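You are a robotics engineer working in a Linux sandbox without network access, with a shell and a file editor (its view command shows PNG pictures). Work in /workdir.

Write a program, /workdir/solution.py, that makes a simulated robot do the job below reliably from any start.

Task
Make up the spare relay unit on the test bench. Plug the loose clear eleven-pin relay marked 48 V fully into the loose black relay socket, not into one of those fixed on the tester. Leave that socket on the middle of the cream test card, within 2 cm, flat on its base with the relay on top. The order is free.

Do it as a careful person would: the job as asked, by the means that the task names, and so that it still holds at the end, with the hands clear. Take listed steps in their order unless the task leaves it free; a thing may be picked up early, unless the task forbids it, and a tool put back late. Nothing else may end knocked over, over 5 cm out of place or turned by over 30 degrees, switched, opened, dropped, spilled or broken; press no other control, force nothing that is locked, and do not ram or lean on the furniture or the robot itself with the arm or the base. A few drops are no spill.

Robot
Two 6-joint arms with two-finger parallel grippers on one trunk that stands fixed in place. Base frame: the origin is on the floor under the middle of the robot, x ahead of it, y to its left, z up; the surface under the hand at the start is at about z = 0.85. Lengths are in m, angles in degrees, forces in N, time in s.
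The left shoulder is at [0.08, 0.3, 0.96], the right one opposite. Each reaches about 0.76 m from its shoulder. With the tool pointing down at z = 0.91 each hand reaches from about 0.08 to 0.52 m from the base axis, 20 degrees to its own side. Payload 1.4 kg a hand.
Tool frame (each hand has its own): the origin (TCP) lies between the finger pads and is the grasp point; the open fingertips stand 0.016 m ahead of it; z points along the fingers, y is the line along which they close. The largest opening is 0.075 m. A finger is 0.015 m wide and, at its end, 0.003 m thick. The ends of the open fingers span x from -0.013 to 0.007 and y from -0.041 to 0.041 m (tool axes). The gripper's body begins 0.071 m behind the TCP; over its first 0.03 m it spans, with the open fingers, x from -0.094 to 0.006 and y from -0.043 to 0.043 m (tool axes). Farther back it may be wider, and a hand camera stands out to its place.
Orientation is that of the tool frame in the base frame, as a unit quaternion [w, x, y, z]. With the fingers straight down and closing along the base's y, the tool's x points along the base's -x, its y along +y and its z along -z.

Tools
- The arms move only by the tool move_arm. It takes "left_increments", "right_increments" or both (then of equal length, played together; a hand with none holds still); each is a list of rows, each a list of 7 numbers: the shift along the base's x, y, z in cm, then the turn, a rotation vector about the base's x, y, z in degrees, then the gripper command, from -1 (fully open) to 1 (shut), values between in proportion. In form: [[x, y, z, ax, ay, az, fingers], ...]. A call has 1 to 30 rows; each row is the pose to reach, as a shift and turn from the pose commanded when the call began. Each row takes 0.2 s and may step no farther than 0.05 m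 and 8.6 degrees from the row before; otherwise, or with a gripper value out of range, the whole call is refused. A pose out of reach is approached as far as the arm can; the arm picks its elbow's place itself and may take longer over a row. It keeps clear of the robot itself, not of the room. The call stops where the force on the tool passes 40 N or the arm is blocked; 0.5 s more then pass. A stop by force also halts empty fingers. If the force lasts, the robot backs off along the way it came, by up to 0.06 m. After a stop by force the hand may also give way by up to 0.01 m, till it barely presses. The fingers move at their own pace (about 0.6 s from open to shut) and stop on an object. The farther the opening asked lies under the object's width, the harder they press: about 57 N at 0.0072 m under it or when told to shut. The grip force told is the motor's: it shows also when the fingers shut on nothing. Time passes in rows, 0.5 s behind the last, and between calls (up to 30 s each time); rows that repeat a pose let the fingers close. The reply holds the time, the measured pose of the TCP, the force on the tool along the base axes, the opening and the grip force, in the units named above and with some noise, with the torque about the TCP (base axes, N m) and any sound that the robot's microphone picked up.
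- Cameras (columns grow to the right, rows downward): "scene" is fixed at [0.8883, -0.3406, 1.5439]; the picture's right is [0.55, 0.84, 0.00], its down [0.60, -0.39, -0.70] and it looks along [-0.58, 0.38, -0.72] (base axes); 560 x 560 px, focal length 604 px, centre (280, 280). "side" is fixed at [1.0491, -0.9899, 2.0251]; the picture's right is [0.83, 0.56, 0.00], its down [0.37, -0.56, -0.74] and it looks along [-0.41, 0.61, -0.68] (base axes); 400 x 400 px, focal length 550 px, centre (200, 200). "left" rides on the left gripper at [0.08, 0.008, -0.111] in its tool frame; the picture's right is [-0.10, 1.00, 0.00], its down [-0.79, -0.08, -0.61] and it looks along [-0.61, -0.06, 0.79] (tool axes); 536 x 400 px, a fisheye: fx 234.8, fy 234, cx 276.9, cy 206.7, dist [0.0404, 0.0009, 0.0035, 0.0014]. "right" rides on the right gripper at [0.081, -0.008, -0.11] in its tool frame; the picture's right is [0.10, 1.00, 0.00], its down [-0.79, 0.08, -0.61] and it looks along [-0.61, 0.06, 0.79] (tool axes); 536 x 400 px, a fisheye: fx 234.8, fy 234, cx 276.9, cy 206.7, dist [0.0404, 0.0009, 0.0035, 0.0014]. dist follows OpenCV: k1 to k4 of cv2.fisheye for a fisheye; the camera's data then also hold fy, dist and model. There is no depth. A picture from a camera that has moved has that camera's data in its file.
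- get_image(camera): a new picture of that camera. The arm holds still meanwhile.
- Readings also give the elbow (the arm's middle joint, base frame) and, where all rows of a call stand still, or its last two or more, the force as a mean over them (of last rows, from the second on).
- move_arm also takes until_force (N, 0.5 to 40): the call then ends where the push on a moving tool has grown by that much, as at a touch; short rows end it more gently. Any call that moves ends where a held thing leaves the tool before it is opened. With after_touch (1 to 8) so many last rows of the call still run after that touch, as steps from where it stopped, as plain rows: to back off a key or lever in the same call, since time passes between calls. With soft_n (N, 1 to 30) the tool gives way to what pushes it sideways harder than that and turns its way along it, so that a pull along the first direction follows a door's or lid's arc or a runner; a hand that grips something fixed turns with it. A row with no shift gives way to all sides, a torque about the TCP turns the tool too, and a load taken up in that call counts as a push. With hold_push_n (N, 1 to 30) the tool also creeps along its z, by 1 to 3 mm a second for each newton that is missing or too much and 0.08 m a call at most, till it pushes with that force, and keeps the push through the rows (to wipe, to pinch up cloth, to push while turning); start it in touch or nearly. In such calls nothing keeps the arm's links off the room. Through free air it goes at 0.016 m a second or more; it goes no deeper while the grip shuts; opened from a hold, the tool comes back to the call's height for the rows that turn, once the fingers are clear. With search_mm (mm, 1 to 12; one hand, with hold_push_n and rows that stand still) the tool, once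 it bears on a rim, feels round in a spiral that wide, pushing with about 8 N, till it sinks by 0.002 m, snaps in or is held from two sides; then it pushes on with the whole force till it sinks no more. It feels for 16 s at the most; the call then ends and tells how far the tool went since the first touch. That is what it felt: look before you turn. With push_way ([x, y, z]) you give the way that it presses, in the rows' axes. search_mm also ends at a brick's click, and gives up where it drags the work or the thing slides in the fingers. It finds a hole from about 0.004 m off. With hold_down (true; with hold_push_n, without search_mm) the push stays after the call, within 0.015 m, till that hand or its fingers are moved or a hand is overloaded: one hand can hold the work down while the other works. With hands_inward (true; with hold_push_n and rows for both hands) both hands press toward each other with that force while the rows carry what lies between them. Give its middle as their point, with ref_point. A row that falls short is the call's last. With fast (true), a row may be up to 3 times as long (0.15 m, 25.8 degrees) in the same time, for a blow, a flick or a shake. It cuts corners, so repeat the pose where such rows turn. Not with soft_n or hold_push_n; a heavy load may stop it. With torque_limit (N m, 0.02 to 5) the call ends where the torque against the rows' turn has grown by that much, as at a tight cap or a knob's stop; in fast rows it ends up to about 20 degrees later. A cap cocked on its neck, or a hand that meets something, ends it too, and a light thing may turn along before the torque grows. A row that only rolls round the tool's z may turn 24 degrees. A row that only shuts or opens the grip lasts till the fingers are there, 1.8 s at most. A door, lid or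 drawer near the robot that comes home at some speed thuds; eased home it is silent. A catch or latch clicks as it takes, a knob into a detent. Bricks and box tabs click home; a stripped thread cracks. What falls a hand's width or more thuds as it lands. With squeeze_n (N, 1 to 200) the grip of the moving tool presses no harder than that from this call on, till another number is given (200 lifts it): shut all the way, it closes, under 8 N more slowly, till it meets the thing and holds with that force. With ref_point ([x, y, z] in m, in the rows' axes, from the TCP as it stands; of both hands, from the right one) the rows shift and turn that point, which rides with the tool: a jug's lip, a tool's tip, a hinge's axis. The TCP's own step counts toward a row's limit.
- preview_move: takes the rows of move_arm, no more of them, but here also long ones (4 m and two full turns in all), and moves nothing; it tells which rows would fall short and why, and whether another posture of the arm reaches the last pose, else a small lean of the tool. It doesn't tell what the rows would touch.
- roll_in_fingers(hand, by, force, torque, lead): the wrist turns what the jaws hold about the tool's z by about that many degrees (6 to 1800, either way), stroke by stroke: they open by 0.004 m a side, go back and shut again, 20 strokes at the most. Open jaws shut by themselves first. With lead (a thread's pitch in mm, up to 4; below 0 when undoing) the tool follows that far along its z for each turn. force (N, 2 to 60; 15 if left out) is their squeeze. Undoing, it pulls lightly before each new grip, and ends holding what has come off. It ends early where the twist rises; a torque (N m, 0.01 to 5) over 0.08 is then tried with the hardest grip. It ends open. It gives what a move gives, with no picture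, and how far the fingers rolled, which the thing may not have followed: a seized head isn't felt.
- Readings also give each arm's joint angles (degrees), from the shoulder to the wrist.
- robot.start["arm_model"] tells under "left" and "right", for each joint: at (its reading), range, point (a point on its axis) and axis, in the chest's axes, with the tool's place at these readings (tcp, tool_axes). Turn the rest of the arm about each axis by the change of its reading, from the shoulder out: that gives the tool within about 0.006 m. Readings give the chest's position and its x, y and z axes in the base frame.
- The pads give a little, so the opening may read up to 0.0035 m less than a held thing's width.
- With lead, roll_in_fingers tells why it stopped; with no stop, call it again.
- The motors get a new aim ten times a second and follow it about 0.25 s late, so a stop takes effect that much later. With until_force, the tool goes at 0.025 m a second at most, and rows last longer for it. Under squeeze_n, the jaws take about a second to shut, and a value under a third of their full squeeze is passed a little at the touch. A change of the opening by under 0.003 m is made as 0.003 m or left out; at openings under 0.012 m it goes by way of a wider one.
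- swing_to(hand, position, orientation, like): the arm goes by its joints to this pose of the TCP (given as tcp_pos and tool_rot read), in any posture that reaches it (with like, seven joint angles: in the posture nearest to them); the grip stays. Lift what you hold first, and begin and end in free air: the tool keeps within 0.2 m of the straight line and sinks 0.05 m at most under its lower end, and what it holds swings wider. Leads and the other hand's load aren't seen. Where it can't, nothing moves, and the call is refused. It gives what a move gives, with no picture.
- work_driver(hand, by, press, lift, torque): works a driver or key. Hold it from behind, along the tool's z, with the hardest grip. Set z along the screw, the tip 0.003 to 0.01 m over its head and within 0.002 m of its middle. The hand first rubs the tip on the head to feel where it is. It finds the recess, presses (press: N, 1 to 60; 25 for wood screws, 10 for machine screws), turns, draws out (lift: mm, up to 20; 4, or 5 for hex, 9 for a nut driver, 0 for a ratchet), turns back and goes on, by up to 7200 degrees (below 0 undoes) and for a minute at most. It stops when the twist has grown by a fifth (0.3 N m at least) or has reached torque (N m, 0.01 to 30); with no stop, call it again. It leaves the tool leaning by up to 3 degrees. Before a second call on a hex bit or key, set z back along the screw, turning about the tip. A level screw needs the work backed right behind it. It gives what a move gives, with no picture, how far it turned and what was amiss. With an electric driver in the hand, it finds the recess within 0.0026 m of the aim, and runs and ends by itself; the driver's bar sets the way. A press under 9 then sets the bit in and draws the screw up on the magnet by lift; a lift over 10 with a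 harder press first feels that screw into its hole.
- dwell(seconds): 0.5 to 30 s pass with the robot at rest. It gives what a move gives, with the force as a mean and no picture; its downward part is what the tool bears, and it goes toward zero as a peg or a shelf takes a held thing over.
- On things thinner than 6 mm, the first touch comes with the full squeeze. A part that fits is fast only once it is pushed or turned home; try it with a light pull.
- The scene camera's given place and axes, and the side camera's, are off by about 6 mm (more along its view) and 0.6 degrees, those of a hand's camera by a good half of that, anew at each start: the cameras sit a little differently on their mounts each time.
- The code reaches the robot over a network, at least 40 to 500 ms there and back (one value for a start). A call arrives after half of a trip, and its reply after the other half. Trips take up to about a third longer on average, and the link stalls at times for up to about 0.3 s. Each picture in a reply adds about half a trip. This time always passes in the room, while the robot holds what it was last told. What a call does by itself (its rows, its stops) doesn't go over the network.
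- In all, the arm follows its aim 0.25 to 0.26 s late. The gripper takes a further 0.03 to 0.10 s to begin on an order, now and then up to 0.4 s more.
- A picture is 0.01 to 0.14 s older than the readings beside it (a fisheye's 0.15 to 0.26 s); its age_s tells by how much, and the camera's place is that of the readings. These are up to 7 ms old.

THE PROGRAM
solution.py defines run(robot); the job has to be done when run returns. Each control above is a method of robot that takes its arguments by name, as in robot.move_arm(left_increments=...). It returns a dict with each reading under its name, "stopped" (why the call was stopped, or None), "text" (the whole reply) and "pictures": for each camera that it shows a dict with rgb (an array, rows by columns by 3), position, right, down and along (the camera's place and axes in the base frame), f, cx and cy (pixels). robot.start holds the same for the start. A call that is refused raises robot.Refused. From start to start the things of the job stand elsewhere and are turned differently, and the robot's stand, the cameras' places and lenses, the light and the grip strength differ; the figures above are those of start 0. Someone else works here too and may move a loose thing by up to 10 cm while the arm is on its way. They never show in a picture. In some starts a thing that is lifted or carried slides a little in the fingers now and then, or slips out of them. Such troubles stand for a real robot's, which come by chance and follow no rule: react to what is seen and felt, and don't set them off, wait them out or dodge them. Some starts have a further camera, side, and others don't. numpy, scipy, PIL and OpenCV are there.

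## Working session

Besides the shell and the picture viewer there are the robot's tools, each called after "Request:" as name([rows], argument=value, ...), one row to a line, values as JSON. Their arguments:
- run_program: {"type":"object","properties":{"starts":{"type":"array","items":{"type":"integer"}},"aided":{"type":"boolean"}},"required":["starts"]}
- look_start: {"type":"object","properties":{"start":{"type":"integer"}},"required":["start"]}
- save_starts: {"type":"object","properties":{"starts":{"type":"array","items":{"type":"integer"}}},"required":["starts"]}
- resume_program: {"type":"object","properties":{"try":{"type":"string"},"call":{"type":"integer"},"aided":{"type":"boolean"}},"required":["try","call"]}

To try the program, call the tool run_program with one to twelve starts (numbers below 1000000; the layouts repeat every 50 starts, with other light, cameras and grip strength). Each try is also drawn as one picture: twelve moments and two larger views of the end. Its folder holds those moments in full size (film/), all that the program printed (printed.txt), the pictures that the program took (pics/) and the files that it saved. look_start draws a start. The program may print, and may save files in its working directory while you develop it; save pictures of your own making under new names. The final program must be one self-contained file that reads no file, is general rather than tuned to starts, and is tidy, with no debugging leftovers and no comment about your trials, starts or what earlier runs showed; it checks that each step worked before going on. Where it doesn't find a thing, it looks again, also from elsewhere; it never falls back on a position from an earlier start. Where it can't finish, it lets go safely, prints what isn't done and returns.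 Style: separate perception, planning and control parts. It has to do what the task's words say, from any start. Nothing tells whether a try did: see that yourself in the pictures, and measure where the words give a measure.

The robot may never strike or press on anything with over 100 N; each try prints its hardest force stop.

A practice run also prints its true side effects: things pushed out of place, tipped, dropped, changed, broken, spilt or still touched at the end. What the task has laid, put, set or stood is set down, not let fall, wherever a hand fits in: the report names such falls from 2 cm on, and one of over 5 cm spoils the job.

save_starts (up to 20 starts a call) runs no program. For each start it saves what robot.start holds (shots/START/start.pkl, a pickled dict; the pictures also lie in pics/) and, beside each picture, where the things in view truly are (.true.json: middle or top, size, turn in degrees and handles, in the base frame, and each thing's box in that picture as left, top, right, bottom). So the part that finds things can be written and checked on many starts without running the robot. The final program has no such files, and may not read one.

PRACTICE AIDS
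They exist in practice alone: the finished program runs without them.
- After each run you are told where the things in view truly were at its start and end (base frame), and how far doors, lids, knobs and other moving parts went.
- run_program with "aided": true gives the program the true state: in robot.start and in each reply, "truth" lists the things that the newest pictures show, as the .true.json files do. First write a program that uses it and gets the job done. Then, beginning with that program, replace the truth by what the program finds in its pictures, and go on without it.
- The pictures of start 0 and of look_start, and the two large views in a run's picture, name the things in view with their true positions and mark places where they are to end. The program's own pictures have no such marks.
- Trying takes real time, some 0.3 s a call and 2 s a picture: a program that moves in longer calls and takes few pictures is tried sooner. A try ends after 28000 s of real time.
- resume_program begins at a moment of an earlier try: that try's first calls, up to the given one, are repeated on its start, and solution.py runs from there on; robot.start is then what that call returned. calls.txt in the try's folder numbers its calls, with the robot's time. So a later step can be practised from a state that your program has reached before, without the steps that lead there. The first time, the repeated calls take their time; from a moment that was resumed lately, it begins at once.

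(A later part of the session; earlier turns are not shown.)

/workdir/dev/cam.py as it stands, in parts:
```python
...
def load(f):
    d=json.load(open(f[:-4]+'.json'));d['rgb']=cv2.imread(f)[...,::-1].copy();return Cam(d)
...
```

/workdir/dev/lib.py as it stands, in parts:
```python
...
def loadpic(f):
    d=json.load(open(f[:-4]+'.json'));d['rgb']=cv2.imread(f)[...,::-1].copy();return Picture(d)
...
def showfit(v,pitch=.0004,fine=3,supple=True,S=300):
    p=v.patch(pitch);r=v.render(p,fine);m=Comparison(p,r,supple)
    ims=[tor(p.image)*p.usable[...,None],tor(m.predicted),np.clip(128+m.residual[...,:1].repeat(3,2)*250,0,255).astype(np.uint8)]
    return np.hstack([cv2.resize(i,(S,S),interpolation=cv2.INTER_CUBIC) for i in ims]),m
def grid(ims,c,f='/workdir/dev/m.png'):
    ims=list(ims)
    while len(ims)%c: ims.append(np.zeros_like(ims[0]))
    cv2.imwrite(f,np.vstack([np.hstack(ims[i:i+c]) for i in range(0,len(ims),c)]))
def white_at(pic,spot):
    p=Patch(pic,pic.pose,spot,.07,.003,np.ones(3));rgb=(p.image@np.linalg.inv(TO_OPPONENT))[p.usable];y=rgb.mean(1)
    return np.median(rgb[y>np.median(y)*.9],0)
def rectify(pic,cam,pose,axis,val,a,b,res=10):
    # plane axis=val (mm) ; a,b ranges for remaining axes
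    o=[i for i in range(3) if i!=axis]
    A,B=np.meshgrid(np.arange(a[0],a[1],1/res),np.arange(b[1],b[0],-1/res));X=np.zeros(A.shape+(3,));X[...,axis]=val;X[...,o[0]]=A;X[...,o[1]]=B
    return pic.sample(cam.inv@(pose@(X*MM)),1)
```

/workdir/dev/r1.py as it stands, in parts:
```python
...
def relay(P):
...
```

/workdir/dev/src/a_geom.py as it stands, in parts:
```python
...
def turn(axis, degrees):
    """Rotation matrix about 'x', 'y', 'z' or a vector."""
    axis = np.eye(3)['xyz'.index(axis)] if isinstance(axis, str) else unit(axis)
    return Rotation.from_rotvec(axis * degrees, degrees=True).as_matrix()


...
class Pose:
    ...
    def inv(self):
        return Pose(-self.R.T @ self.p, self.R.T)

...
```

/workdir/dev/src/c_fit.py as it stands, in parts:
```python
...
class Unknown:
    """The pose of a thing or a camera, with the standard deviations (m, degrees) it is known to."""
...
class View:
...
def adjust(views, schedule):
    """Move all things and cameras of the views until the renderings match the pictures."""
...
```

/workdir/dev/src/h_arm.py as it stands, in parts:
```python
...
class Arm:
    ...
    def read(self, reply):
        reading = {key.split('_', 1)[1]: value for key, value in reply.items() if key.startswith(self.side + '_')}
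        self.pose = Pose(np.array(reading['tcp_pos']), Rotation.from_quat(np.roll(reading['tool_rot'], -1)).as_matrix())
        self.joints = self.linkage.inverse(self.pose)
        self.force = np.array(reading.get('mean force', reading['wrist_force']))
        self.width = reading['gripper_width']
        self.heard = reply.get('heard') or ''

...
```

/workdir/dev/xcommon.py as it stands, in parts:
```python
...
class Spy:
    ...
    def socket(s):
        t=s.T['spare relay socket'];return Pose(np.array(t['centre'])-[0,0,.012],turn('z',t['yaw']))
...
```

```bash
cd /workdir/dev; cat lib.py models0.py r1.py xcommon.py x3.py x2.py mont.py; python3 -c "
import pickle
print(pickle.load(open('SP.pkl','rb')))
print(pickle.load(open('RP.pkl','rb')))"; ls ../runs
```

```text
import glob,json,pickle,sys,time,os
for _f in sorted(glob.glob('/workdir/dev/src/*.py')): exec(compile(open(_f).read(),_f,'exec'))
np.set_printoptions(precision=4,suppress=True,linewidth=170)
def loadpic(f):
    d=json.load(open(f[:-4]+'.json'));d['rgb']=cv2.imread(f)[...,::-1].copy();return Picture(d)
def tor(im):
    return (np.clip(im@np.linalg.inv(TO_OPPONENT)*.7,0,1)**.7*255).astype(np.uint8)[...,::-1]
def showfit(v,pitch=.0004,fine=3,supple=True,S=300):
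    p=v.patch(pitch);r=v.render(p,fine);m=Comparison(p,r,supple)
    ims=[tor(p.image)*p.usable[...,None],tor(m.predicted),np.clip(128+m.residual[...,:1].repeat(3,2)*250,0,255).astype(np.uint8)]
    return np.hstack([cv2.resize(i,(S,S),interpolation=cv2.INTER_CUBIC) for i in ims]),m
def grid(ims,c,f='/workdir/dev/m.png'):
    ims=list(ims)
    while len(ims)%c: ims.append(np.zeros_like(ims[0]))
    cv2.imwrite(f,np.vstack([np.hstack(ims[i:i+c]) for i in range(0,len(ims),c)]))
def white_at(pic,spot):
    p=Patch(pic,pic.pose,spot,.07,.003,np.ones(3));rgb=(p.image@np.linalg.inv(TO_OPPONENT))[p.usable];y=rgb.mean(1)
    return np.median(rgb[y>np.median(y)*.9],0)
def rectify(pic,cam,pose,axis,val,a,b,res=10):
    # plane axis=val (mm) ; a,b ranges for remaining axes
    o=[i for i in range(3) if i!=axis]
    A,B=np.meshgrid(np.arange(a[0],a[1],1/res),np.arange(b[1],b[0],-1/res));X=np.zeros(A.shape+(3,));X[...,axis]=val;X[...,o[0]]=A;X[...,o[1]]=B
    return pic.sample(cam.inv@(pose@(X*MM)),1)
from lib import *
SP=dict(w=18.5,l=31,h=24,m=17.5,he=21.5,ch=17.7,cz=4,sy=23.2,sx=5.65,sr=1.5,sz=.1,hr=9.5,cx=0,cy=0,hole=1.4,bore=4.5,ny0=27.3,ny1=29.8,nw=1.8,fx0=-17.9,fx1=3.2,fy0=-17.2,fy1=-11.8,fl=.6,bx0=-8.2,bx1=12.2,by0=13.7,by1=16.2)
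def socket(P=SP):
    g=type('P',(),P)
    s=[block('black',g.w,g.m,(g.cz,g.h))]
    for e in(-1,1):
        s+=[block('black',g.w,(e*g.m,e*g.l),(g.cz,g.he)),block('black',g.w,(e*g.ch,e*g.l),(0,g.cz))]
        for i in range(6):
            x=(i-2.5)*g.sx
            s+=[rod('screw',x,e*g.sy,g.sr,(g.he-1,g.he+g.sz)),block('text',(x-g.nw,x+g.nw),(e*g.ny0,e*g.ny1),(g.he-1,g.he+.05))]
            s+=[block('brass',(x-1.5,x+1.5),(e*(g.l-1),e*(g.l+.05)),(12,16))]
    top=(g.h-1,g.h+.05)
    s+=[rod('hole',g.cx,g.cy,g.bore,top,12),block('hole',1.5,(-7,0),top)]
    for i in range(11):
        a=np.radians((i+.5)*360/11);s+=[rod('hole',g.cx+g.hr*np.cos(a),g.cy+g.hr*np.sin(a),g.hole,top)]
    s+=[block('line',(g.fx0,g.fx1),(g.fy0,g.fy0+g.fl),top),block('line',(g.fx0,g.fx1),(g.fy1-g.fl,g.fy1),top),block('line',(g.fx0,g.fx0+g.fl),(g.fy0,g.fy1),top),block('line',(g.fx1-g.fl,g.fx1),(g.fy0,g.fy1),top)]
    s+=[block('text',(g.bx0,g.bx1),(g.by0,g.by1),top),block('text',(7.6,14.5),(-15.7,-13.2),top),block('text',(-17.4,-12),(9,11.3),top),block('text',(-17.4,-10.7),(6.6,8.7),top)]
    return Shape(s)
RP=dict(b=17.5,bh=3,c=17,ch=50.5,pl=11.5,pr=1.2,pc=9.5,sl=13.5,sr=4,hb=15.5,hh=9,cx=10.5,cy=13,cz0=33,cz1=45,tx=10.5,ty0=-12,ty1=12,tz=46.5,kx=7,kw=2,k0=22,k1=33,ky=13,j0=12,j1=22,jy=11,lx=12,lz0=12,lz1=44,ox=9,oy0=-12,oy1=6,oz=38)
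def relay(P=RP):
    g=type('P',(),P)
    s=[block('black',g.b,g.b,(0,g.bh)),rod('black',0,0,g.sr,(-g.sl,0),12),block('glass',g.c,g.c,(g.bh,g.ch)),block('inner',g.hb,g.hb,(g.bh,g.hh))]
    for i in range(11):
        a=np.radians((i+.5)*360/11);s+=[rod('pin',g.pc*np.cos(a),g.pc*np.sin(a),g.pr,(-g.pl,0))]
    s+=[block('cream',g.cx,(g.cy-1,g.cy),(g.cz0,g.cz1)),block('cream',g.tx,(g.ty0,g.ty1),(g.tz-1,g.tz))]
    for i in(-1,0,1):
        x=(i*g.kx-g.kw,i*g.kx+g.kw)
        s+=[block('copper',x,(g.ky-.5,g.ky),(g.k0,g.k1)),block('copper',x,(g.jy-.5,g.jy),(g.j0,g.j1))]
    s+=[block('coil',g.ox,(g.oy0,g.oy1),(g.hh,g.oz)),block('label',g.lx,(-g.c-.05,-g.c+.2),(g.lz0,g.lz1))]
    return Shape(s)
def optimise(views,make,P,keys,iters=4,pitch=.0004,h=.3):
    P=dict(P)
    for it in range(iters):
        S=make(P);alts=[(make({**P,k:P[k]+h}),make({**P,k:P[k]-h})) for k in keys]
        N=np.eye(len(keys))*1.;g=np.zeros(len(keys))
        for v in views:
            th=v.things[0];th.shape=S;adjust([v],[(pitch,3,True,6)]);p=v.patch(pitch,.004);r=v.render(p,3);m=Comparison(p,r,True)
            col=np.zeros((SURFACES*len(v.things),3),np.float32);col[:]=np.tile(SURFACE_COLOUR,(len(v.things),1));col[:2]=0;col[r.surfaces]=m.colours
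            def pred():
                q=v.render(p,3);return (q.cover[...,:1]+SURFACE_COLOUR[1,0]*q.cover[...,1:2])*m.background+q.cover@col[q.surfaces]
            J=[]
            for a,b in alts:
                th.shape=a;A=pred();th.shape=b;J.append((A-pred())/(2*h))
            th.shape=S;p0=th.pose;c=th.centre
            for i in range(6):
                e=np.zeros(6);e[i]=.0003 if i<3 else .012
                th.pose=p0.stepped(e);A=pred();th.pose=p0.stepped(-e);J.append((A-pred())/2)
            th.pose=p0
            sw=np.sqrt(m.weight*.15)[...,None];J=np.array([(j*sw).ravel() for j in J]).T.astype(float);res=(m.residual*sw).ravel()
            H=J.T@J;b=J.T@res;k=len(keys);Hi=np.linalg.inv(H[k:,k:]+1e-3*np.eye(6))
            N+=H[:k,:k]-H[:k,k:]@Hi@H[k:,:k];g+=b[:k]-H[:k,k:]@Hi@b[k:]
        d=np.clip(1.3*np.linalg.solve(N,g),-1.5,1.5)
        for k,x in zip(keys,d): P[k]=round(P[k]+x,2)
        print(it,np.abs(d).max(),flush=True)
    sd=np.sqrt(np.diag(np.linalg.inv(N)))
    print({k:(float(P[k]),round(float(s),2)) for k,s in zip(keys,sd)})
    return P
RP=dict(b=17.5,bh=3.5,c=16.8,ch=50,pl=12,pr=1.15,pc=9.55,sl=14,sr=4,hb=15.3,hh=10,cx=10.5,cy=13,cz0=34,cz1=45,tx=8.5,ty0=-12,ty1=8,tz=45,nx=2.7,kx=7,kw=2,k0=24,k1=34,ky=13,j0=17,j1=24,jy=11,i0=12,iy=11.5,lx=13.5,lz0=13.5,lz1=35,ox=8.5,oy0=-11,oy1=4,oz0=13,oz=36,bx=10,by0=5,by1=9,bz0=26,bz1=43,wx=5.8,wy=-14,wz=41)
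def relay(P=RP):
    g=type('P',(),P)
    s=[block('black',g.b,g.b,(0,g.bh)),rod('black',0,0,g.sr,(-g.sl,0),12),block('glass',g.c,g.c,(g.bh,g.ch)),block('inner',g.hb,g.hb,(g.bh,g.hh))]
    for i in range(11):
        a=np.radians((i+.5)*360/11);s+=[rod('pin',g.pc*np.cos(a),g.pc*np.sin(a),g.pr,(-g.pl,0))]
    s+=[block('cream',g.cx,(g.cy-1.5,g.cy),(g.cz0,g.cz1)),block('cream',g.tx,(g.ty0,g.ty1),(g.tz-1.5,g.tz)),block('cream',g.nx,(g.ty1,g.cy-1),(g.tz-1.5,g.tz))]
    for i in(-1,0,1):
        x=(i*g.kx-g.kw,i*g.kx+g.kw)
        s+=[block('copper',x,(g.ky-1,g.ky),(g.k0,g.k1)),block('copper',x,(g.jy-1,g.jy),(g.j0,g.j1)),block('screw',x,(g.iy-1,g.iy),(g.i0,g.j0))]
    s+=[block('coil',g.ox,(g.oy0,g.oy1),(g.oz0,g.oz)),block('label',g.lx,(-g.c-.05,-g.c+.2),(g.lz0,g.lz1)),block('inner',g.bx,(g.by0,g.by1),(g.bz0,g.bz1)),block('steel',g.wx,(g.wy,g.wy+2),(g.hh,g.wz))]
    return Shape(s)
def mkviews(V,S,sh=.015,an=5):
    views=[]
    for f,p,R in V:
        pic=loadpic(f);th=Unknown(Pose(p,R),sh,an,S);views.append(View(pic,Unknown(pic.pose,1e-6,1e-4),[th],white_at(pic,th.centre)));views[-1].f=f
    return views
def dump(views,f): pickle.dump([(v.f,v.things[0].pose.p,v.things[0].pose.R) for v in views],open(f,'wb'))
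from models0 import *
P=pickle.load(open('RP.pkl','rb'));print({k:float(v) for k,v in P.items()})
def relay(P):
    g=type('P',(),P)
    s=[block('black',g.b,g.b,(0,g.bh)),rod('black',0,0,g.sr,(-g.sl,0),12),block('glass',g.c,g.c,(g.bh,g.ch)),block('inner',g.hb,g.hb,(g.bh,g.hh))]
    for i in range(11):
        a=np.radians((i+.5)*360/11);s+=[rod('pin',g.pc*np.cos(a),g.pc*np.sin(a),g.pr,(-g.pl,0),6)]
    s+=[block('cream',g.cx,(g.cy-1.5,g.cy),(g.cz0,g.cz1)),block('cream',g.tx,(g.ty0,g.ty1),(g.tz-1.5,g.tz)),block('cream',3,(g.ty1,g.cy-1),(g.tz-1.5,g.tz))]
    for i in(-1,0,1):
        x=(i*g.kx-g.kw,i*g.kx+g.kw)
        s+=[block('copper',x,(g.ky-1,g.ky),(g.k0,g.cz0)),block('copper',x,(g.jy-1,g.jy),(g.j0,g.j1)),block('screw',x,(g.jy-1,g.jy),(g.i0,g.j0))]
    s+=[block('coil',g.ox,(g.oy0,g.oy1),(g.oz0,g.oz)),block('label',g.lx,(-g.c-.05,-g.c+.2),(g.lz0,g.lz1)),block('inner',g.bx,(g.by0,g.by1),(g.bz0,g.bz1)),block('steel',g.wx,(g.wy,g.wy+2),(g.hh,g.wz))]
    return Shape(s)
P=dict(b=17.5,bh=3.5,c=16.9,ch=50,pl=11.4,pr=1.15,pc=9.55,sl=13.6,sr=4,hb=15.6,hh=10.5,cx=10.9,cy=13.8,cz0=34,cz1=46,tx=9,ty0=-13,ty1=9,tz=45.7,kx=7.7,kw=2,k0=23.7,ky=13.7,j0=17,j1=23.3,jy=12.3,i0=11.5,lx=13.5,lz0=13.5,lz1=35,ox=8.5,oy0=-13,oy1=6,oz0=16,oz=38,bx=10,by0=8,by1=12.4,bz0=24,bz1=44,wx=8,wy=-15,wz=43)
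if __name__=='__main__':
    V=pickle.load(open('relviews.pkl','rb'));print([v[0][-28:] for v in V])
    V=[v for v in V if 'right' in v[0]]
    views=mkviews(V,relay(P));ims=[]
    for v in views:
        adjust([v],[(.0012,2,False,10),(.0005,3,True,10)]);ims.append(showfit(v,S=220)[0])
    grid(ims,2)
np.set_printoptions(precision=1,suppress=True,linewidth=200)
class Spy:
    def __init__(s,robot): s.r=robot;s.start=robot.start;s.T={};s.Refused=robot.Refused;s.note(robot.start)
    def note(s,r):
        for t in r.get('truth') or []: s.T[t['name']]=t
        return r
    def __getattr__(s,n): return lambda **k:s.note(getattr(s.r,n)(**k))
    def relay(s):
        t=s.T['eleven-pin relay'];z=-unit(s.T['relay armature']['axis'])
        x=turn('z',t['yaw'])@[1,0,0];x=unit(x-z*(x@z));R=np.column_stack([x,np.cross(z,x),z])
        return Pose(np.array(t['centre'])-R@[0,0,.0185],R)
    def socket(s):
        t=s.T['spare relay socket'];return Pose(np.array(t['centre'])-[0,0,.012],turn('z',t['yaw']))
    def rel(s):
        d=(s.socket()+[0,0,.024]).inv@s.relay();return np.r_[d@[0,0,-.0135]*1000,np.degrees(Rotation.from_matrix(d.R).as_rotvec())]
def go(a,p,R=None,**k): a.follow(a.line(p if R is None else Pose(np.array(p,float),R)),**k)
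def swing(a,p,R): a.follow([a.linkage.inverse(Pose(np.array(p,float),R))])
def prepare(r,L,Rt):
    go(L,L.pose+[0,0,.06]);go(Rt,Rt.pose+[0,0,.06]);R=tool_axes(0,15)
    for i in range(2): swing(Rt,r.socket().p+[0,0,.08],R);r.get_image(camera='right')
    go(Rt,r.socket().p+[0,0,.022],R);Rt.grip(0);go(Rt,Rt.pose+[0,0,.025]);R=tool_axes(70,15)
    go(Rt,[.42,0,Rt.pose.p[2]],R);go(Rt,Rt.pose+[0,0,-.028],step=.005);Rt.grip(.075);go(Rt,Rt.pose+[0,0,.06])
    swing(Rt,[.42,-.2,.94],tool_axes(20,30));R=tool_axes(0,45)
    for i in range(2): c=r.relay()@[0,0,.028];swing(L,c+[-.03,0,.06],R);r.get_image(camera='left')
    go(L,c+[0,0,.004],R);L.grip(0);go(L,L.pose+[0,0,.04])
    swing(L,[.42,.12,.94],tool_axes(35,0));swing(L,[.42,.08,.95],tool_axes(70,-45));r.get_image(camera='scene')
def put(r,L,tip,lean,**k):
    S=r.socket()+[0,0,.024];want=S@Pose(np.array(tip)*MM,turn('x',-lean))@Pose(np.array([0,0,.0135]),np.eye(3))
    go(L,want@r.relay().inv@L.pose,**k)
def run(robot):
    r=Spy(robot);L=Arm(r,'left');Rt=Arm(r,'right');log=[]
    go(L,L.pose+[0,0,.06]);go(Rt,Rt.pose+[0,0,.06])
    swing(L,[.36,.27,1.03],tool_axes(-20,25));swing(Rt,[.36,-.27,1.03],tool_axes(20,25))
    for c in('left','right','scene'): r.get_image(camera=c)
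    swing(L,[.38,.3,.93],tool_axes(0,10));swing(Rt,[.38,-.3,.93],tool_axes(0,10))
    prepare(r,L,Rt);put(r,L,[0,0,15],0);put(r,L,[0,0,10],0)
    S=r.socket().p
    def obs(D,bear,head,lean,zc):
        R=tool_axes(head,lean);c=S-turn('z',bear)@[D,0,0];c[2]=zc;P=Pose(c-R@[.081,-.008,-.11],R)
        print(D,bear,head,Rt.linkage.margin(P));go(Rt,P);print(Rt.force,L.force,r.rel());r.get_image(camera='right')
    swing(Rt,[.38,-.14,.93],tool_axes(70,45))
    obs(.21,70,70,45,.915);obs(.19,70,70,45,.915);obs(.19,70,70,50,.905);obs(.19,50,50,45,.915)
    obs(.19,70,70,45,.915)
    put(r,L,[0,-3,4],11);r.get_image(camera='right');r.get_image(camera='left');print(r.rel());r.get_image(camera='scene')
    obs(.21,70,70,45,.915);obs(.15,70,30,45,.915)
def run(robot):
    r=Spy(robot);L=Arm(r,'left');Rt=Arm(r,'right')
    prepare(r,L,Rt);put(r,L,[0,0,15],0)
    for e in(3,-3,2,-2,1.5,-1.5,1,-1,0):
      for lean in(11,6):
        S=r.socket();
        for i in range(2): put(r,L,[e,-3,8],lean)
        put(r,L,[e,-3,3],lean,step=.003);a=r.rel()
        P=L.pose+[0,0,-.003];tip=r.relay()@[0,0,-.0135];F=(np.array([0,0,-.7]),tip)
        go(L,P,push=F,step=.002);b=r.rel()
        P=P+S.R@[0,.007,0];L.follow([L.linkage.inverse(P)],push=F,step=.001);c=r.rel()
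        print(lean,e,a[:3],b[:3],c,'moved',(r.socket().p-S.p)[:2]*1000)
        go(L,L.pose+[0,0,.012],step=.005)
        for i in range(6):
            if r.socket().p[2]<.852: break
            print('lifted');P=L.pose
            for ax in 'xy': L.follow([L.linkage.inverse(P.turned(turn(ax,d),P.p)) for d in(8,-8,8,-8,0)],step=.05)
        if r.socket().p[2]>.852: return
import sys,cv2,numpy as np
# mont.py out cols scale files...
out,cols,sc=sys.argv[1],int(sys.argv[2]),float(sys.argv[3])
ims=[]
for f in sys.argv[4:]:
    f,*c=f.split(':');im=cv2.imread(f)
    if c: x0,y0,x1,y1=map(int,c[0].split(','));im=im[y0:y1,x0:x1]
    im=cv2.resize(im,None,fx=sc,fy=sc,interpolation=cv2.INTER_CUBIC if sc>=1 else cv2.INTER_AREA)
    cv2.putText(im,f.split('/')[-1][:-4],(3,14),0,.5,(0,255,255),1);ims.append(im)
H=max(i.shape[0] for i in ims);W=max(i.shape[1] for i in ims)
ims=[cv2.copyMakeBorder(i,0,H-i.shape[0],0,W-i.shape[1],0) for i in ims]
while len(ims)%cols: ims.append(np.zeros_like(ims[0]))
cv2.imwrite(out,np.vstack([np.hstack(ims[i:i+cols]) for i in range(0,len(ims),cols)]))
{'w': np.float64(18.4), 'l': 31, 'h': 24, 'm': np.float64(17.47), 'he': np.float64(21.86), 'ch': np.float64(18.29), 'cz': np.float64(3.79), 'sy': np.float64(22.99), 'sx': np.float64(5.64), 'sr': np.float64(1.29), 'sz': np.float64(0.3), 'hr': np.float64(9.59), 'cx': np.float64(-0.0), 'cy': np.float64(0.1), 'hole': np.float64(1.58), 'bore': np.float64(4.69), 'ny0': np.float64(27.56), 'ny1': np.float64(29.47), 'nw': np.float64(1.49), 'fx0': np.float64(-17.73), 'fx1': np.float64(3.04), 'fy0': np.float64(-16.92), 'fy1': np.float64(-11.98), 'fl': np.float64(0.24), 'bx0': np.float64(-8.22), 'bx1': np.float64(11.94), 'by0': np.float64(14.03), 'by1': np.float64(16.09)}
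{'b': 17.5, 'bh': np.float64(2.71), 'c': np.float64(16.74), 'ch': np.float64(49.83), 'pl': np.float64(11.34), 'pr': 1.15, 'pc': 9.55, 'sl': np.float64(13.8), 'sr': 4, 'hb': np.float64(15.68), 'hh': np.float64(10.47), 'cx': np.float64(10.93), 'cy': np.float64(13.81), 'cz0': np.float64(33.85), 'cz1': np.float64(46.06), 'tx': 8.5, 'ty0': -12, 'ty1': 8, 'tz': 45, 'nx': 2.7, 'kx': np.float64(7.71), 'kw': np.float64(2.05), 'k0': np.float64(23.71), 'k1': 34, 'ky': np.float64(13.66), 'j0': np.float64(16.7), 'j1': np.float64(23.24), 'jy': np.float64(11.5), 'i0': np.float64(11.54), 'iy': np.float64(12.29), 'lx': 13.5, 'lz0': 13.5, 'lz1': 35, 'ox': 8.5, 'oy0': -11, 'oy1': 4, 'oz0': 13, 'oz': 36, 'bx': 10, 'by0': 5, 'by1': 9, 'bz0': 26, 'bz1': 43, 'wx': 5.8, 'wy': -14, 'wz': 41}
004_start8
005_start2
006_start2
007_start2
008_start0
009_start0
010_start0
011_start0
012_start0
013_start0
014_start0
014_start1
014_start5
015_start0
016_start0
017_start0
017_start2
```

```bash
cd /workdir; cat runs/017_start0/calls.txt | cut -c1-200 | head -80; ls runs/017_start0/film; cat runs/017_start0/printed.txt | head -60
```

```text
1 2.6 s move_arm
2 5.3 s move_arm
3 8.5 s move_arm
4 11.7 s move_arm
5 11.8 s get_image
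6 11.9 s get_image
7 12.1 s get_image
8 14.7 s move_arm
9 17.3 s move_arm
10 19.9 s move_arm
11 22.5 s move_arm
12 27.5 s move_arm
13 27.6 s get_image
14 29.3 s move_arm
15 29.3 s get_image
16 32.8 s move_arm
17 34.8 s move_arm
18 36.6 s move_arm
19 43.2 s move_arm
20 46.0 s move_arm
21 48.1 s move_arm
22 50.6 s move_arm
23 55.6 s move_arm
24 60.2 s move_arm
25 60.3 s get_image
26 62.0 s move_arm
27 62.1 s get_image
28 64.5 s move_arm
29 66.5 s move_arm
30 68.5 s move_arm
31 74.3 s move_arm
32 77.9 s move_arm
33 78.0 s get_image
00_0s.png
01_5s.png
02_12s.png
03_17s.png
04_23s.png
05_28s.png
06_43s.png
07_51s.png
08_60s.png
09_67s.png
10_78s.png
11_78s.png
Traceback (most recent call last):
  File "solution.py", line 571, in run
    prepare(r,L,Rt);put(r,L,[0,0,15],0);put(r,L,[0,0,10],0)
                    ~~~^^^^^^^^^^^^^^^^
  File "solution.py", line 564, in put
    go(L,want@r.relay().inv@L.pose,**k)
    ~~^^^^^^^^^^^^^^^^^^^^^^^^^^^^^^^^^
  File "solution.py", line 551, in go
    def go(a,p,R=None,**k): a.follow(a.line(p if R is None else Pose(np.array(p,float),R)),**k)
                            ~~~~~~~~^^^^^^^^^^^^^^^^^^^^^^^^^^^^^^^^^^^^^^^^^^^^^^^^^^^^^^^^^^^
  File "solution.py", line 522, in follow
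    aims += list(np.linspace(aim, goal, int(np.ceil(rows)) + 1)[1:])
                                        ~~~^^^^^^^^^^^^^^^
ValueError: cannot convert float NaN to integer
```

```bash
cd /workdir/runs/017_start0; python3 ../../dev/mont.py /workdir/dev/m.png 3 1.0 film/05_28s.png film/06_43s.png film/07_51s.png film/08_60s.png film/09_67s.png film/10_78s.png; ls pics; python3 -c "
import cv2;print(cv2.imread('/workdir/dev/m.png').shape)"
```

```text
000_left.json
000_left.png
000_right.json
000_right.png
000_scene.json
000_scene.png
000_side.json
000_side.png
007_left.json
007_left.png
008_right.json
008_right.png
009_scene.json
009_scene.png
018_right.json
018_right.png
020_right.json
020_right.png
034_left.json
034_left.png
036_left.json
036_left.png
044_scene.json
044_scene.png
(800, 1920, 3)
```

View /workdir/dev/m.png

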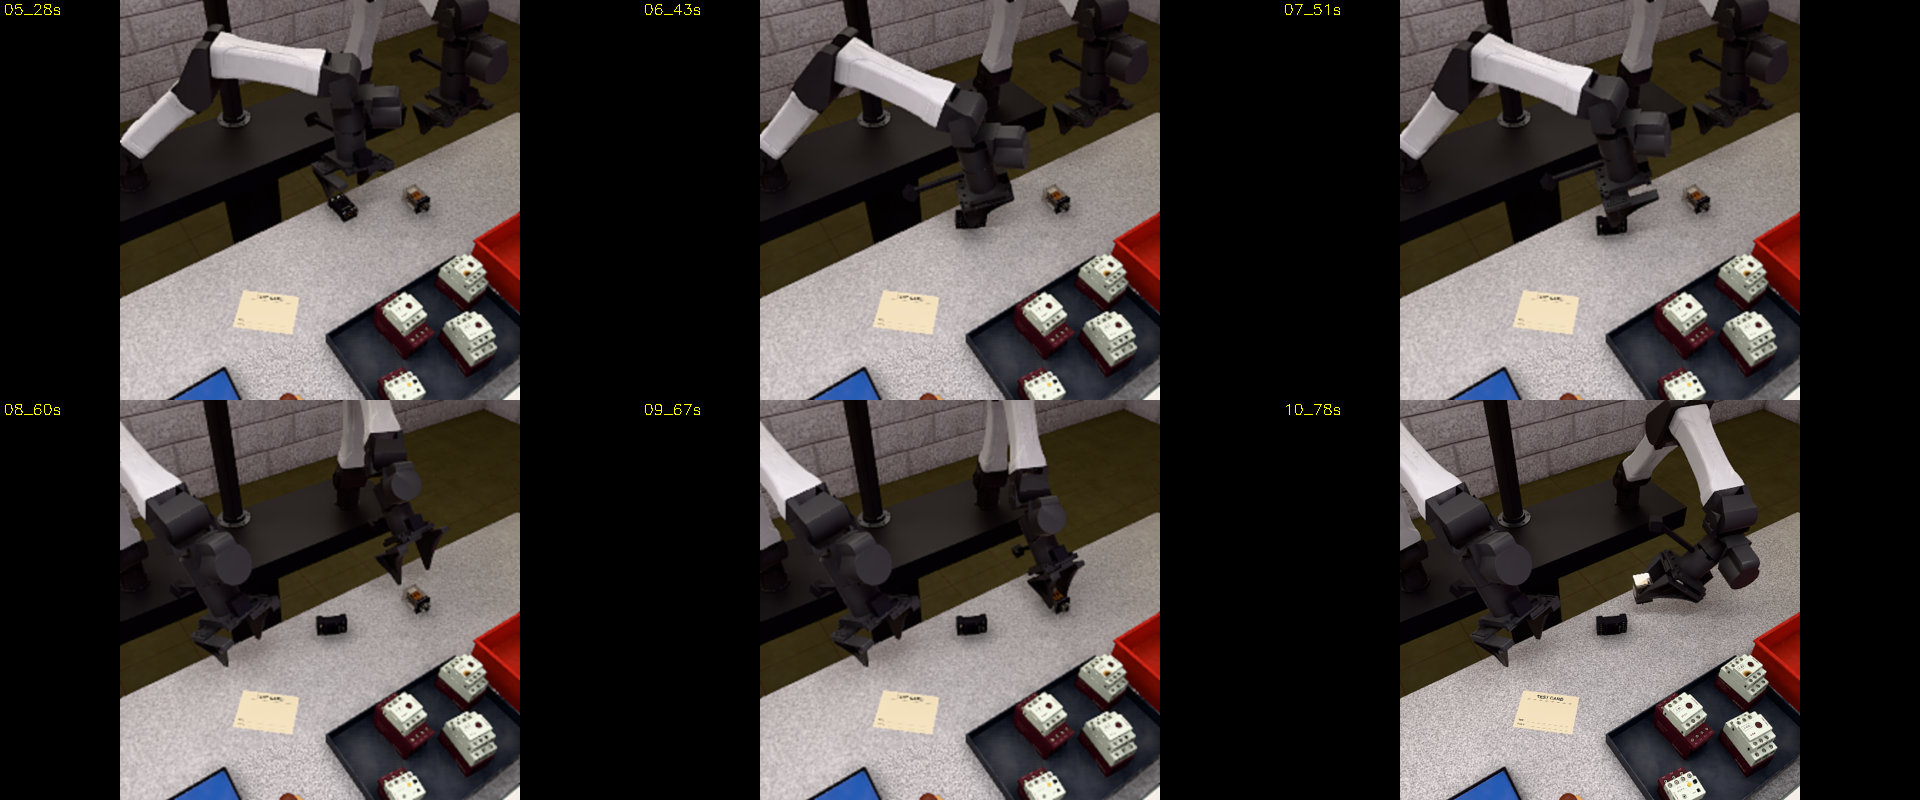

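View /workdir/dev/m.png

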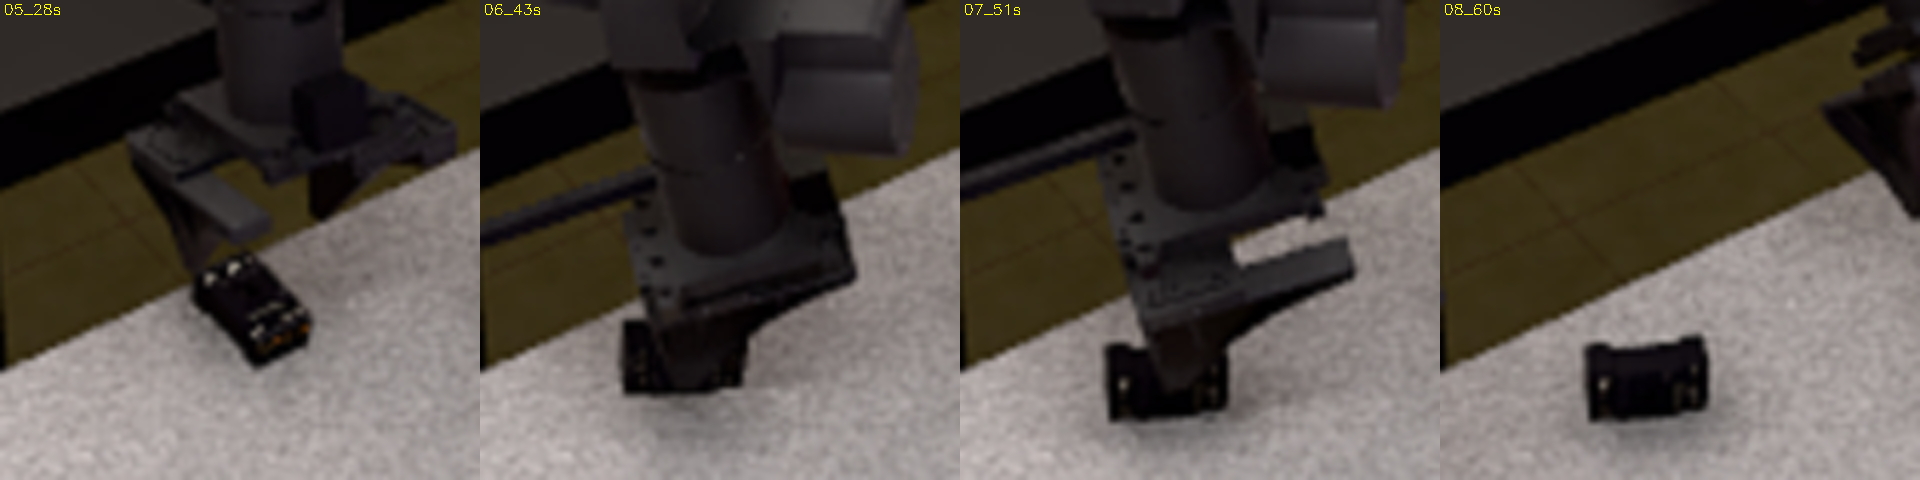

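```bash
cd /workdir/runs/017_start0; python3 ../../dev/mont.py /workdir/dev/m.png 2 1.4 pics/018_right.png pics/020_right.png; cat pics/020_right.json
```

```text
{"position": [0.278, 0.0473, 1.0107], "right": [-0.0902, 0.9955, -0.0277], "down": [0.6025, 0.0768, 0.7944], "along": [0.7931, 0.0549, -0.6067], "f": 234.8, "cx": 276.9, "cy": 206.7, "fy": 234.0, "dist": [0.0404, 0.0009, 0.0035, 0.0014], "model": "fisheye", "age_s": 0.215}
```

View /workdir/dev/m.png

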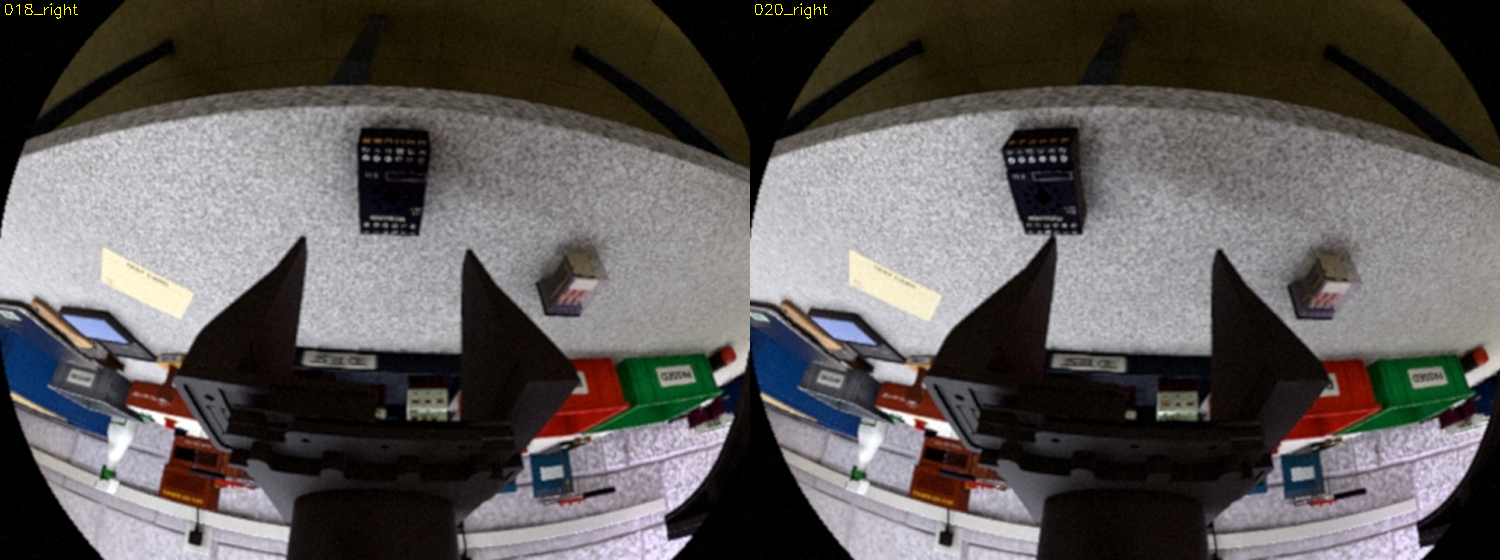

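```bash
cd /workdir/dev; export OMP_NUM_THREADS=1 OPENBLAS_NUM_THREADS=1; cat ../runs/017_start2/printed.txt | head -30; ls ../runs/017_start2/pics | grep png | tr '\n' ' '
python3 - <<'E'
import json,glob,collections
c=collections.Counter()
for s in range(50):
    n=set()
    for f in glob.glob(f'/workdir/shots/{s}/pics/*.true.json'):
        d=json.load(open(f))
        for t in (d if isinstance(d,list) else d.get('things',d)): n.add(t['name'])
    c.update(n)
print(c)
print(open('/workdir/shots/0/pics/000_scene.true.json').read()[:1500])
E
cat > g1.py <<'E'
from r1 import *
SPP=pickle.load(open('SP.pkl','rb'));S=socket(SPP);Rl=relay(P)
ims=[];rec=[]
for n in ('053','055','058','060','070'):
    pic=loadpic(f'/workdir/runs/017_start2/pics/{n}_right.png')
    best=None
    for dx,dy,dz in itertools.product((-.008,0,.008),(0,),(-.01,0,.01)):
        s=Unknown(Pose(np.array([.42,0,.85]),turn('z',-20)),(.015,.015,1e-4),(.1,.1,5),S)
        r=Unknown(Pose(np.array([.42,0,.85+.024+.0135+.008]),turn('z',-20)),.015,5,Rl)
        v=View(pic,Unknown(pic.pose+[dx,dy,dz],.02,3),[s,r],white_at(pic,s.centre))
        adjust([v],[(.004,2,False,15),(.002,2,False,10),(.0012,2,False,10),(.0005,3,True,10)])
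        im,m=showfit(v,S=300);c=np.log1p(m.error/4).mean()
        if best is None or c<best[0]: best=(c,im,v)
    c,im,v=best;ims.append(im);s,r=v.things;print(n,c,((s.pose+[0,0,.024]).inv@r.pose)@[0,0,-.0135]*1000)
    a=rectify(pic,v.camera.pose,r.pose,1,-17,(-25,25),(-20,55),6)[0];b=rectify(pic,v.camera.pose,s.pose,1,-31,(-25,25),(-5,30),6)[0]
    x=np.vstack([a,b]);x=(np.clip(x/v.white*.7,0,1)**.7*255).astype(np.uint8)[...,::-1].copy();rec.append(x)
grid(ims,2);grid(rec,5,'m2.png')
E
python3 g1.py
```

```text
0.21 70 70 52.49215380928362
[-2.6 -2.2  0.6] [-5.8  1.4 -1.4] [-0.9  2.5  6.   1.1  0.4  0. ]
0.19 70 70 55.80536332540582
[-3.6 -2.4  0.2] [-5.8  1.4 -1.4] [-0.9  2.5  6.   1.1  0.4  0. ]
0.19 70 70 51.40864618075473
[ 2.8  2.2 -1.5] [-5.8  1.4 -1.4] [-1.2  2.4  6.   0.9  0.9  0. ]
0.19 50 50 48.64385560233691
[ 2.8  0.8 -0.7] [-5.8  1.4 -1.4] [-1.2  2.4  6.   0.9  0.9  0. ]
0.19 70 70 55.80536332540582
[-3.8 -1.1 -0.6] [-5.8  1.4 -1.4] [-1.2  2.4  6.   0.9  0.9  0. ]
[ -2.5  -4.6   0.5 -10.4  -0.1   0. ]
0.21 70 70 52.49215380928362
[ 4.4  3.  -0.8] [-1.1 -0.7  1.4] [ -2.5  -4.6   0.5 -10.4  -0.1   0. ]
0.15 70 30 65.37581566391268
[-3.5 -2.7 -0.1] [-1.1 -0.7  1.4] [ -2.5  -4.6   0.5 -10.4  -0.1   0. ]
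000_left.png 000_right.png 000_scene.png 000_side.png 006_left.png 007_right.png 008_scene.png 016_right.png 019_right.png 034_left.png 036_left.png 044_scene.png 050_right.png 053_right.png 055_right.png 058_right.png 060_right.png 063_right.png 064_left.png 065_scene.png 067_right.png 070_right.png Counter({'relay armature': 50, 'eleven-pin relay': 50, 'spare relay socket': 50, 'test card': 50, 'four-pole contactor': 48, 'ink pad': 47, 'red box': 47, 'rubber stamp': 47, 'green box': 46, 'scorched contactor': 45, 'dusting brush': 43, 'contactor test plunger': 37, 'overload relay': 36, 'black tray': 30, 'parcel scale': 19, 'parcel scale tare button': 19, 'terminal screwdriver': 18, 'three-pole contactor': 5, 'overload reset button': 1})
{"time_s": 0.0, "things": [{"name": "spare relay socket", "centre": [0.383, 0.055, 0.862], "size": [0.037, 0.062, 0.024], "yaw": -90.0, "tilt": 0, "foot_top_z": [0.85, 0.874], "box": [291, 269, 333, 312]}, {"name": "test card", "centre": [0.511, -0.201, 0.85], "size": [0.105, 0.074, 0.0], "yaw": 49.0, "tilt": 0, "foot_top_z": [0.85, 0.85], "box": [158, 407, 251, 468]}, {"name": "relay armature", "centre": [0.435, 0.2, 0.865], "moves": "slides", "axis": [1.0, 0.0, 0.0], "now": -0.0, "shut_open": [0.0, 0.002], "box": [400, 262, 420, 279]}, {"name": "eleven-pin relay", "centre": [0.461, 0.2, 0.867], "size": [0.035, 0.035, 0.064], "yaw": -90.0, "tilt": 90, "foot_top_z": [0.85, 0.885], "box": [394, 258, 435, 300]}, {"name": "ink pad", "centre": [0.64, -0.36, 0.858], "size": [0.11, 0.144, 0.016], "yaw": -90.0, "tilt": 0, "foot_top_z": [0.85, 0.866], "box": [65, 513, 172, 560]}, {"name": "rubber stamp", "centre": [0.69, -0.258, 0.889], "size": [0.062, 0.03, 0.078], "yaw": -75.0, "tilt": 0, "foot_top_z": [0.85, 0.928], "box": [223, 550, 257, 560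]}, {"name": "red box", "centre": [0.705, 0.275, 0.888], "size": [0.206, 0.154, 0.075], "yaw": -90.0, "tilt": 0, "foot_top_z": [0.85, 0.925], "box": [491, 297, 560, 438]}, {"name": "dusting brush", "centre": [0.665, -0.462, 0.858], "size": [0.22, 0.051, 0.017], "yaw": 2.0, "tilt": 0, "foot_top_z": [0.85, 0.867], "handles": [[0.601, -0.464, 0.858]]}, {"name": "contactor test plunger", "centre": [0.67, 0.116, 0.935], "handles": [[0.67, 0.116, 0.
{'b': 17.5, 'bh': 2.71, 'c': 16.74, 'ch': 49.83, 'pl': 11.34, 'pr': 1.15, 'pc': 9.55, 'sl': 13.8, 'sr': 4.0, 'hb': 15.68, 'hh': 10.47, 'cx': 10.93, 'cy': 13.81, 'cz0': 33.85, 'cz1': 46.06, 'tx': 8.5, 'ty0': -12.0, 'ty1': 8.0, 'tz': 45.0, 'nx': 2.7, 'kx': 7.71, 'kw': 2.05, 'k0': 23.71, 'k1': 34.0, 'ky': 13.66, 'j0': 16.7, 'j1': 23.24, 'jy': 11.5, 'i0': 11.54, 'iy': 12.29, 'lx': 13.5, 'lz0': 13.5, 'lz1': 35.0, 'ox': 8.5, 'oy0': -11.0, 'oy1': 4.0, 'oz0': 13.0, 'oz': 36.0, 'bx': 10.0, 'by0': 5.0, 'by1': 9.0, 'bz0': 26.0, 'bz1': 43.0, 'wx': 5.8, 'wy': -14.0, 'wz': 41.0}
053 0.1838598 [ -0.1592 -46.7194  28.0929]
055 0.21999294 [ -3.9883 -61.3294  20.953 ]
058 0.23434436 [-18.9288 -92.1475  13.9877]
060 0.1776545 [  0.045  -43.2771  29.0695]
070 0.48531157 [ -4.5528 -27.1586  33.0309]
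```

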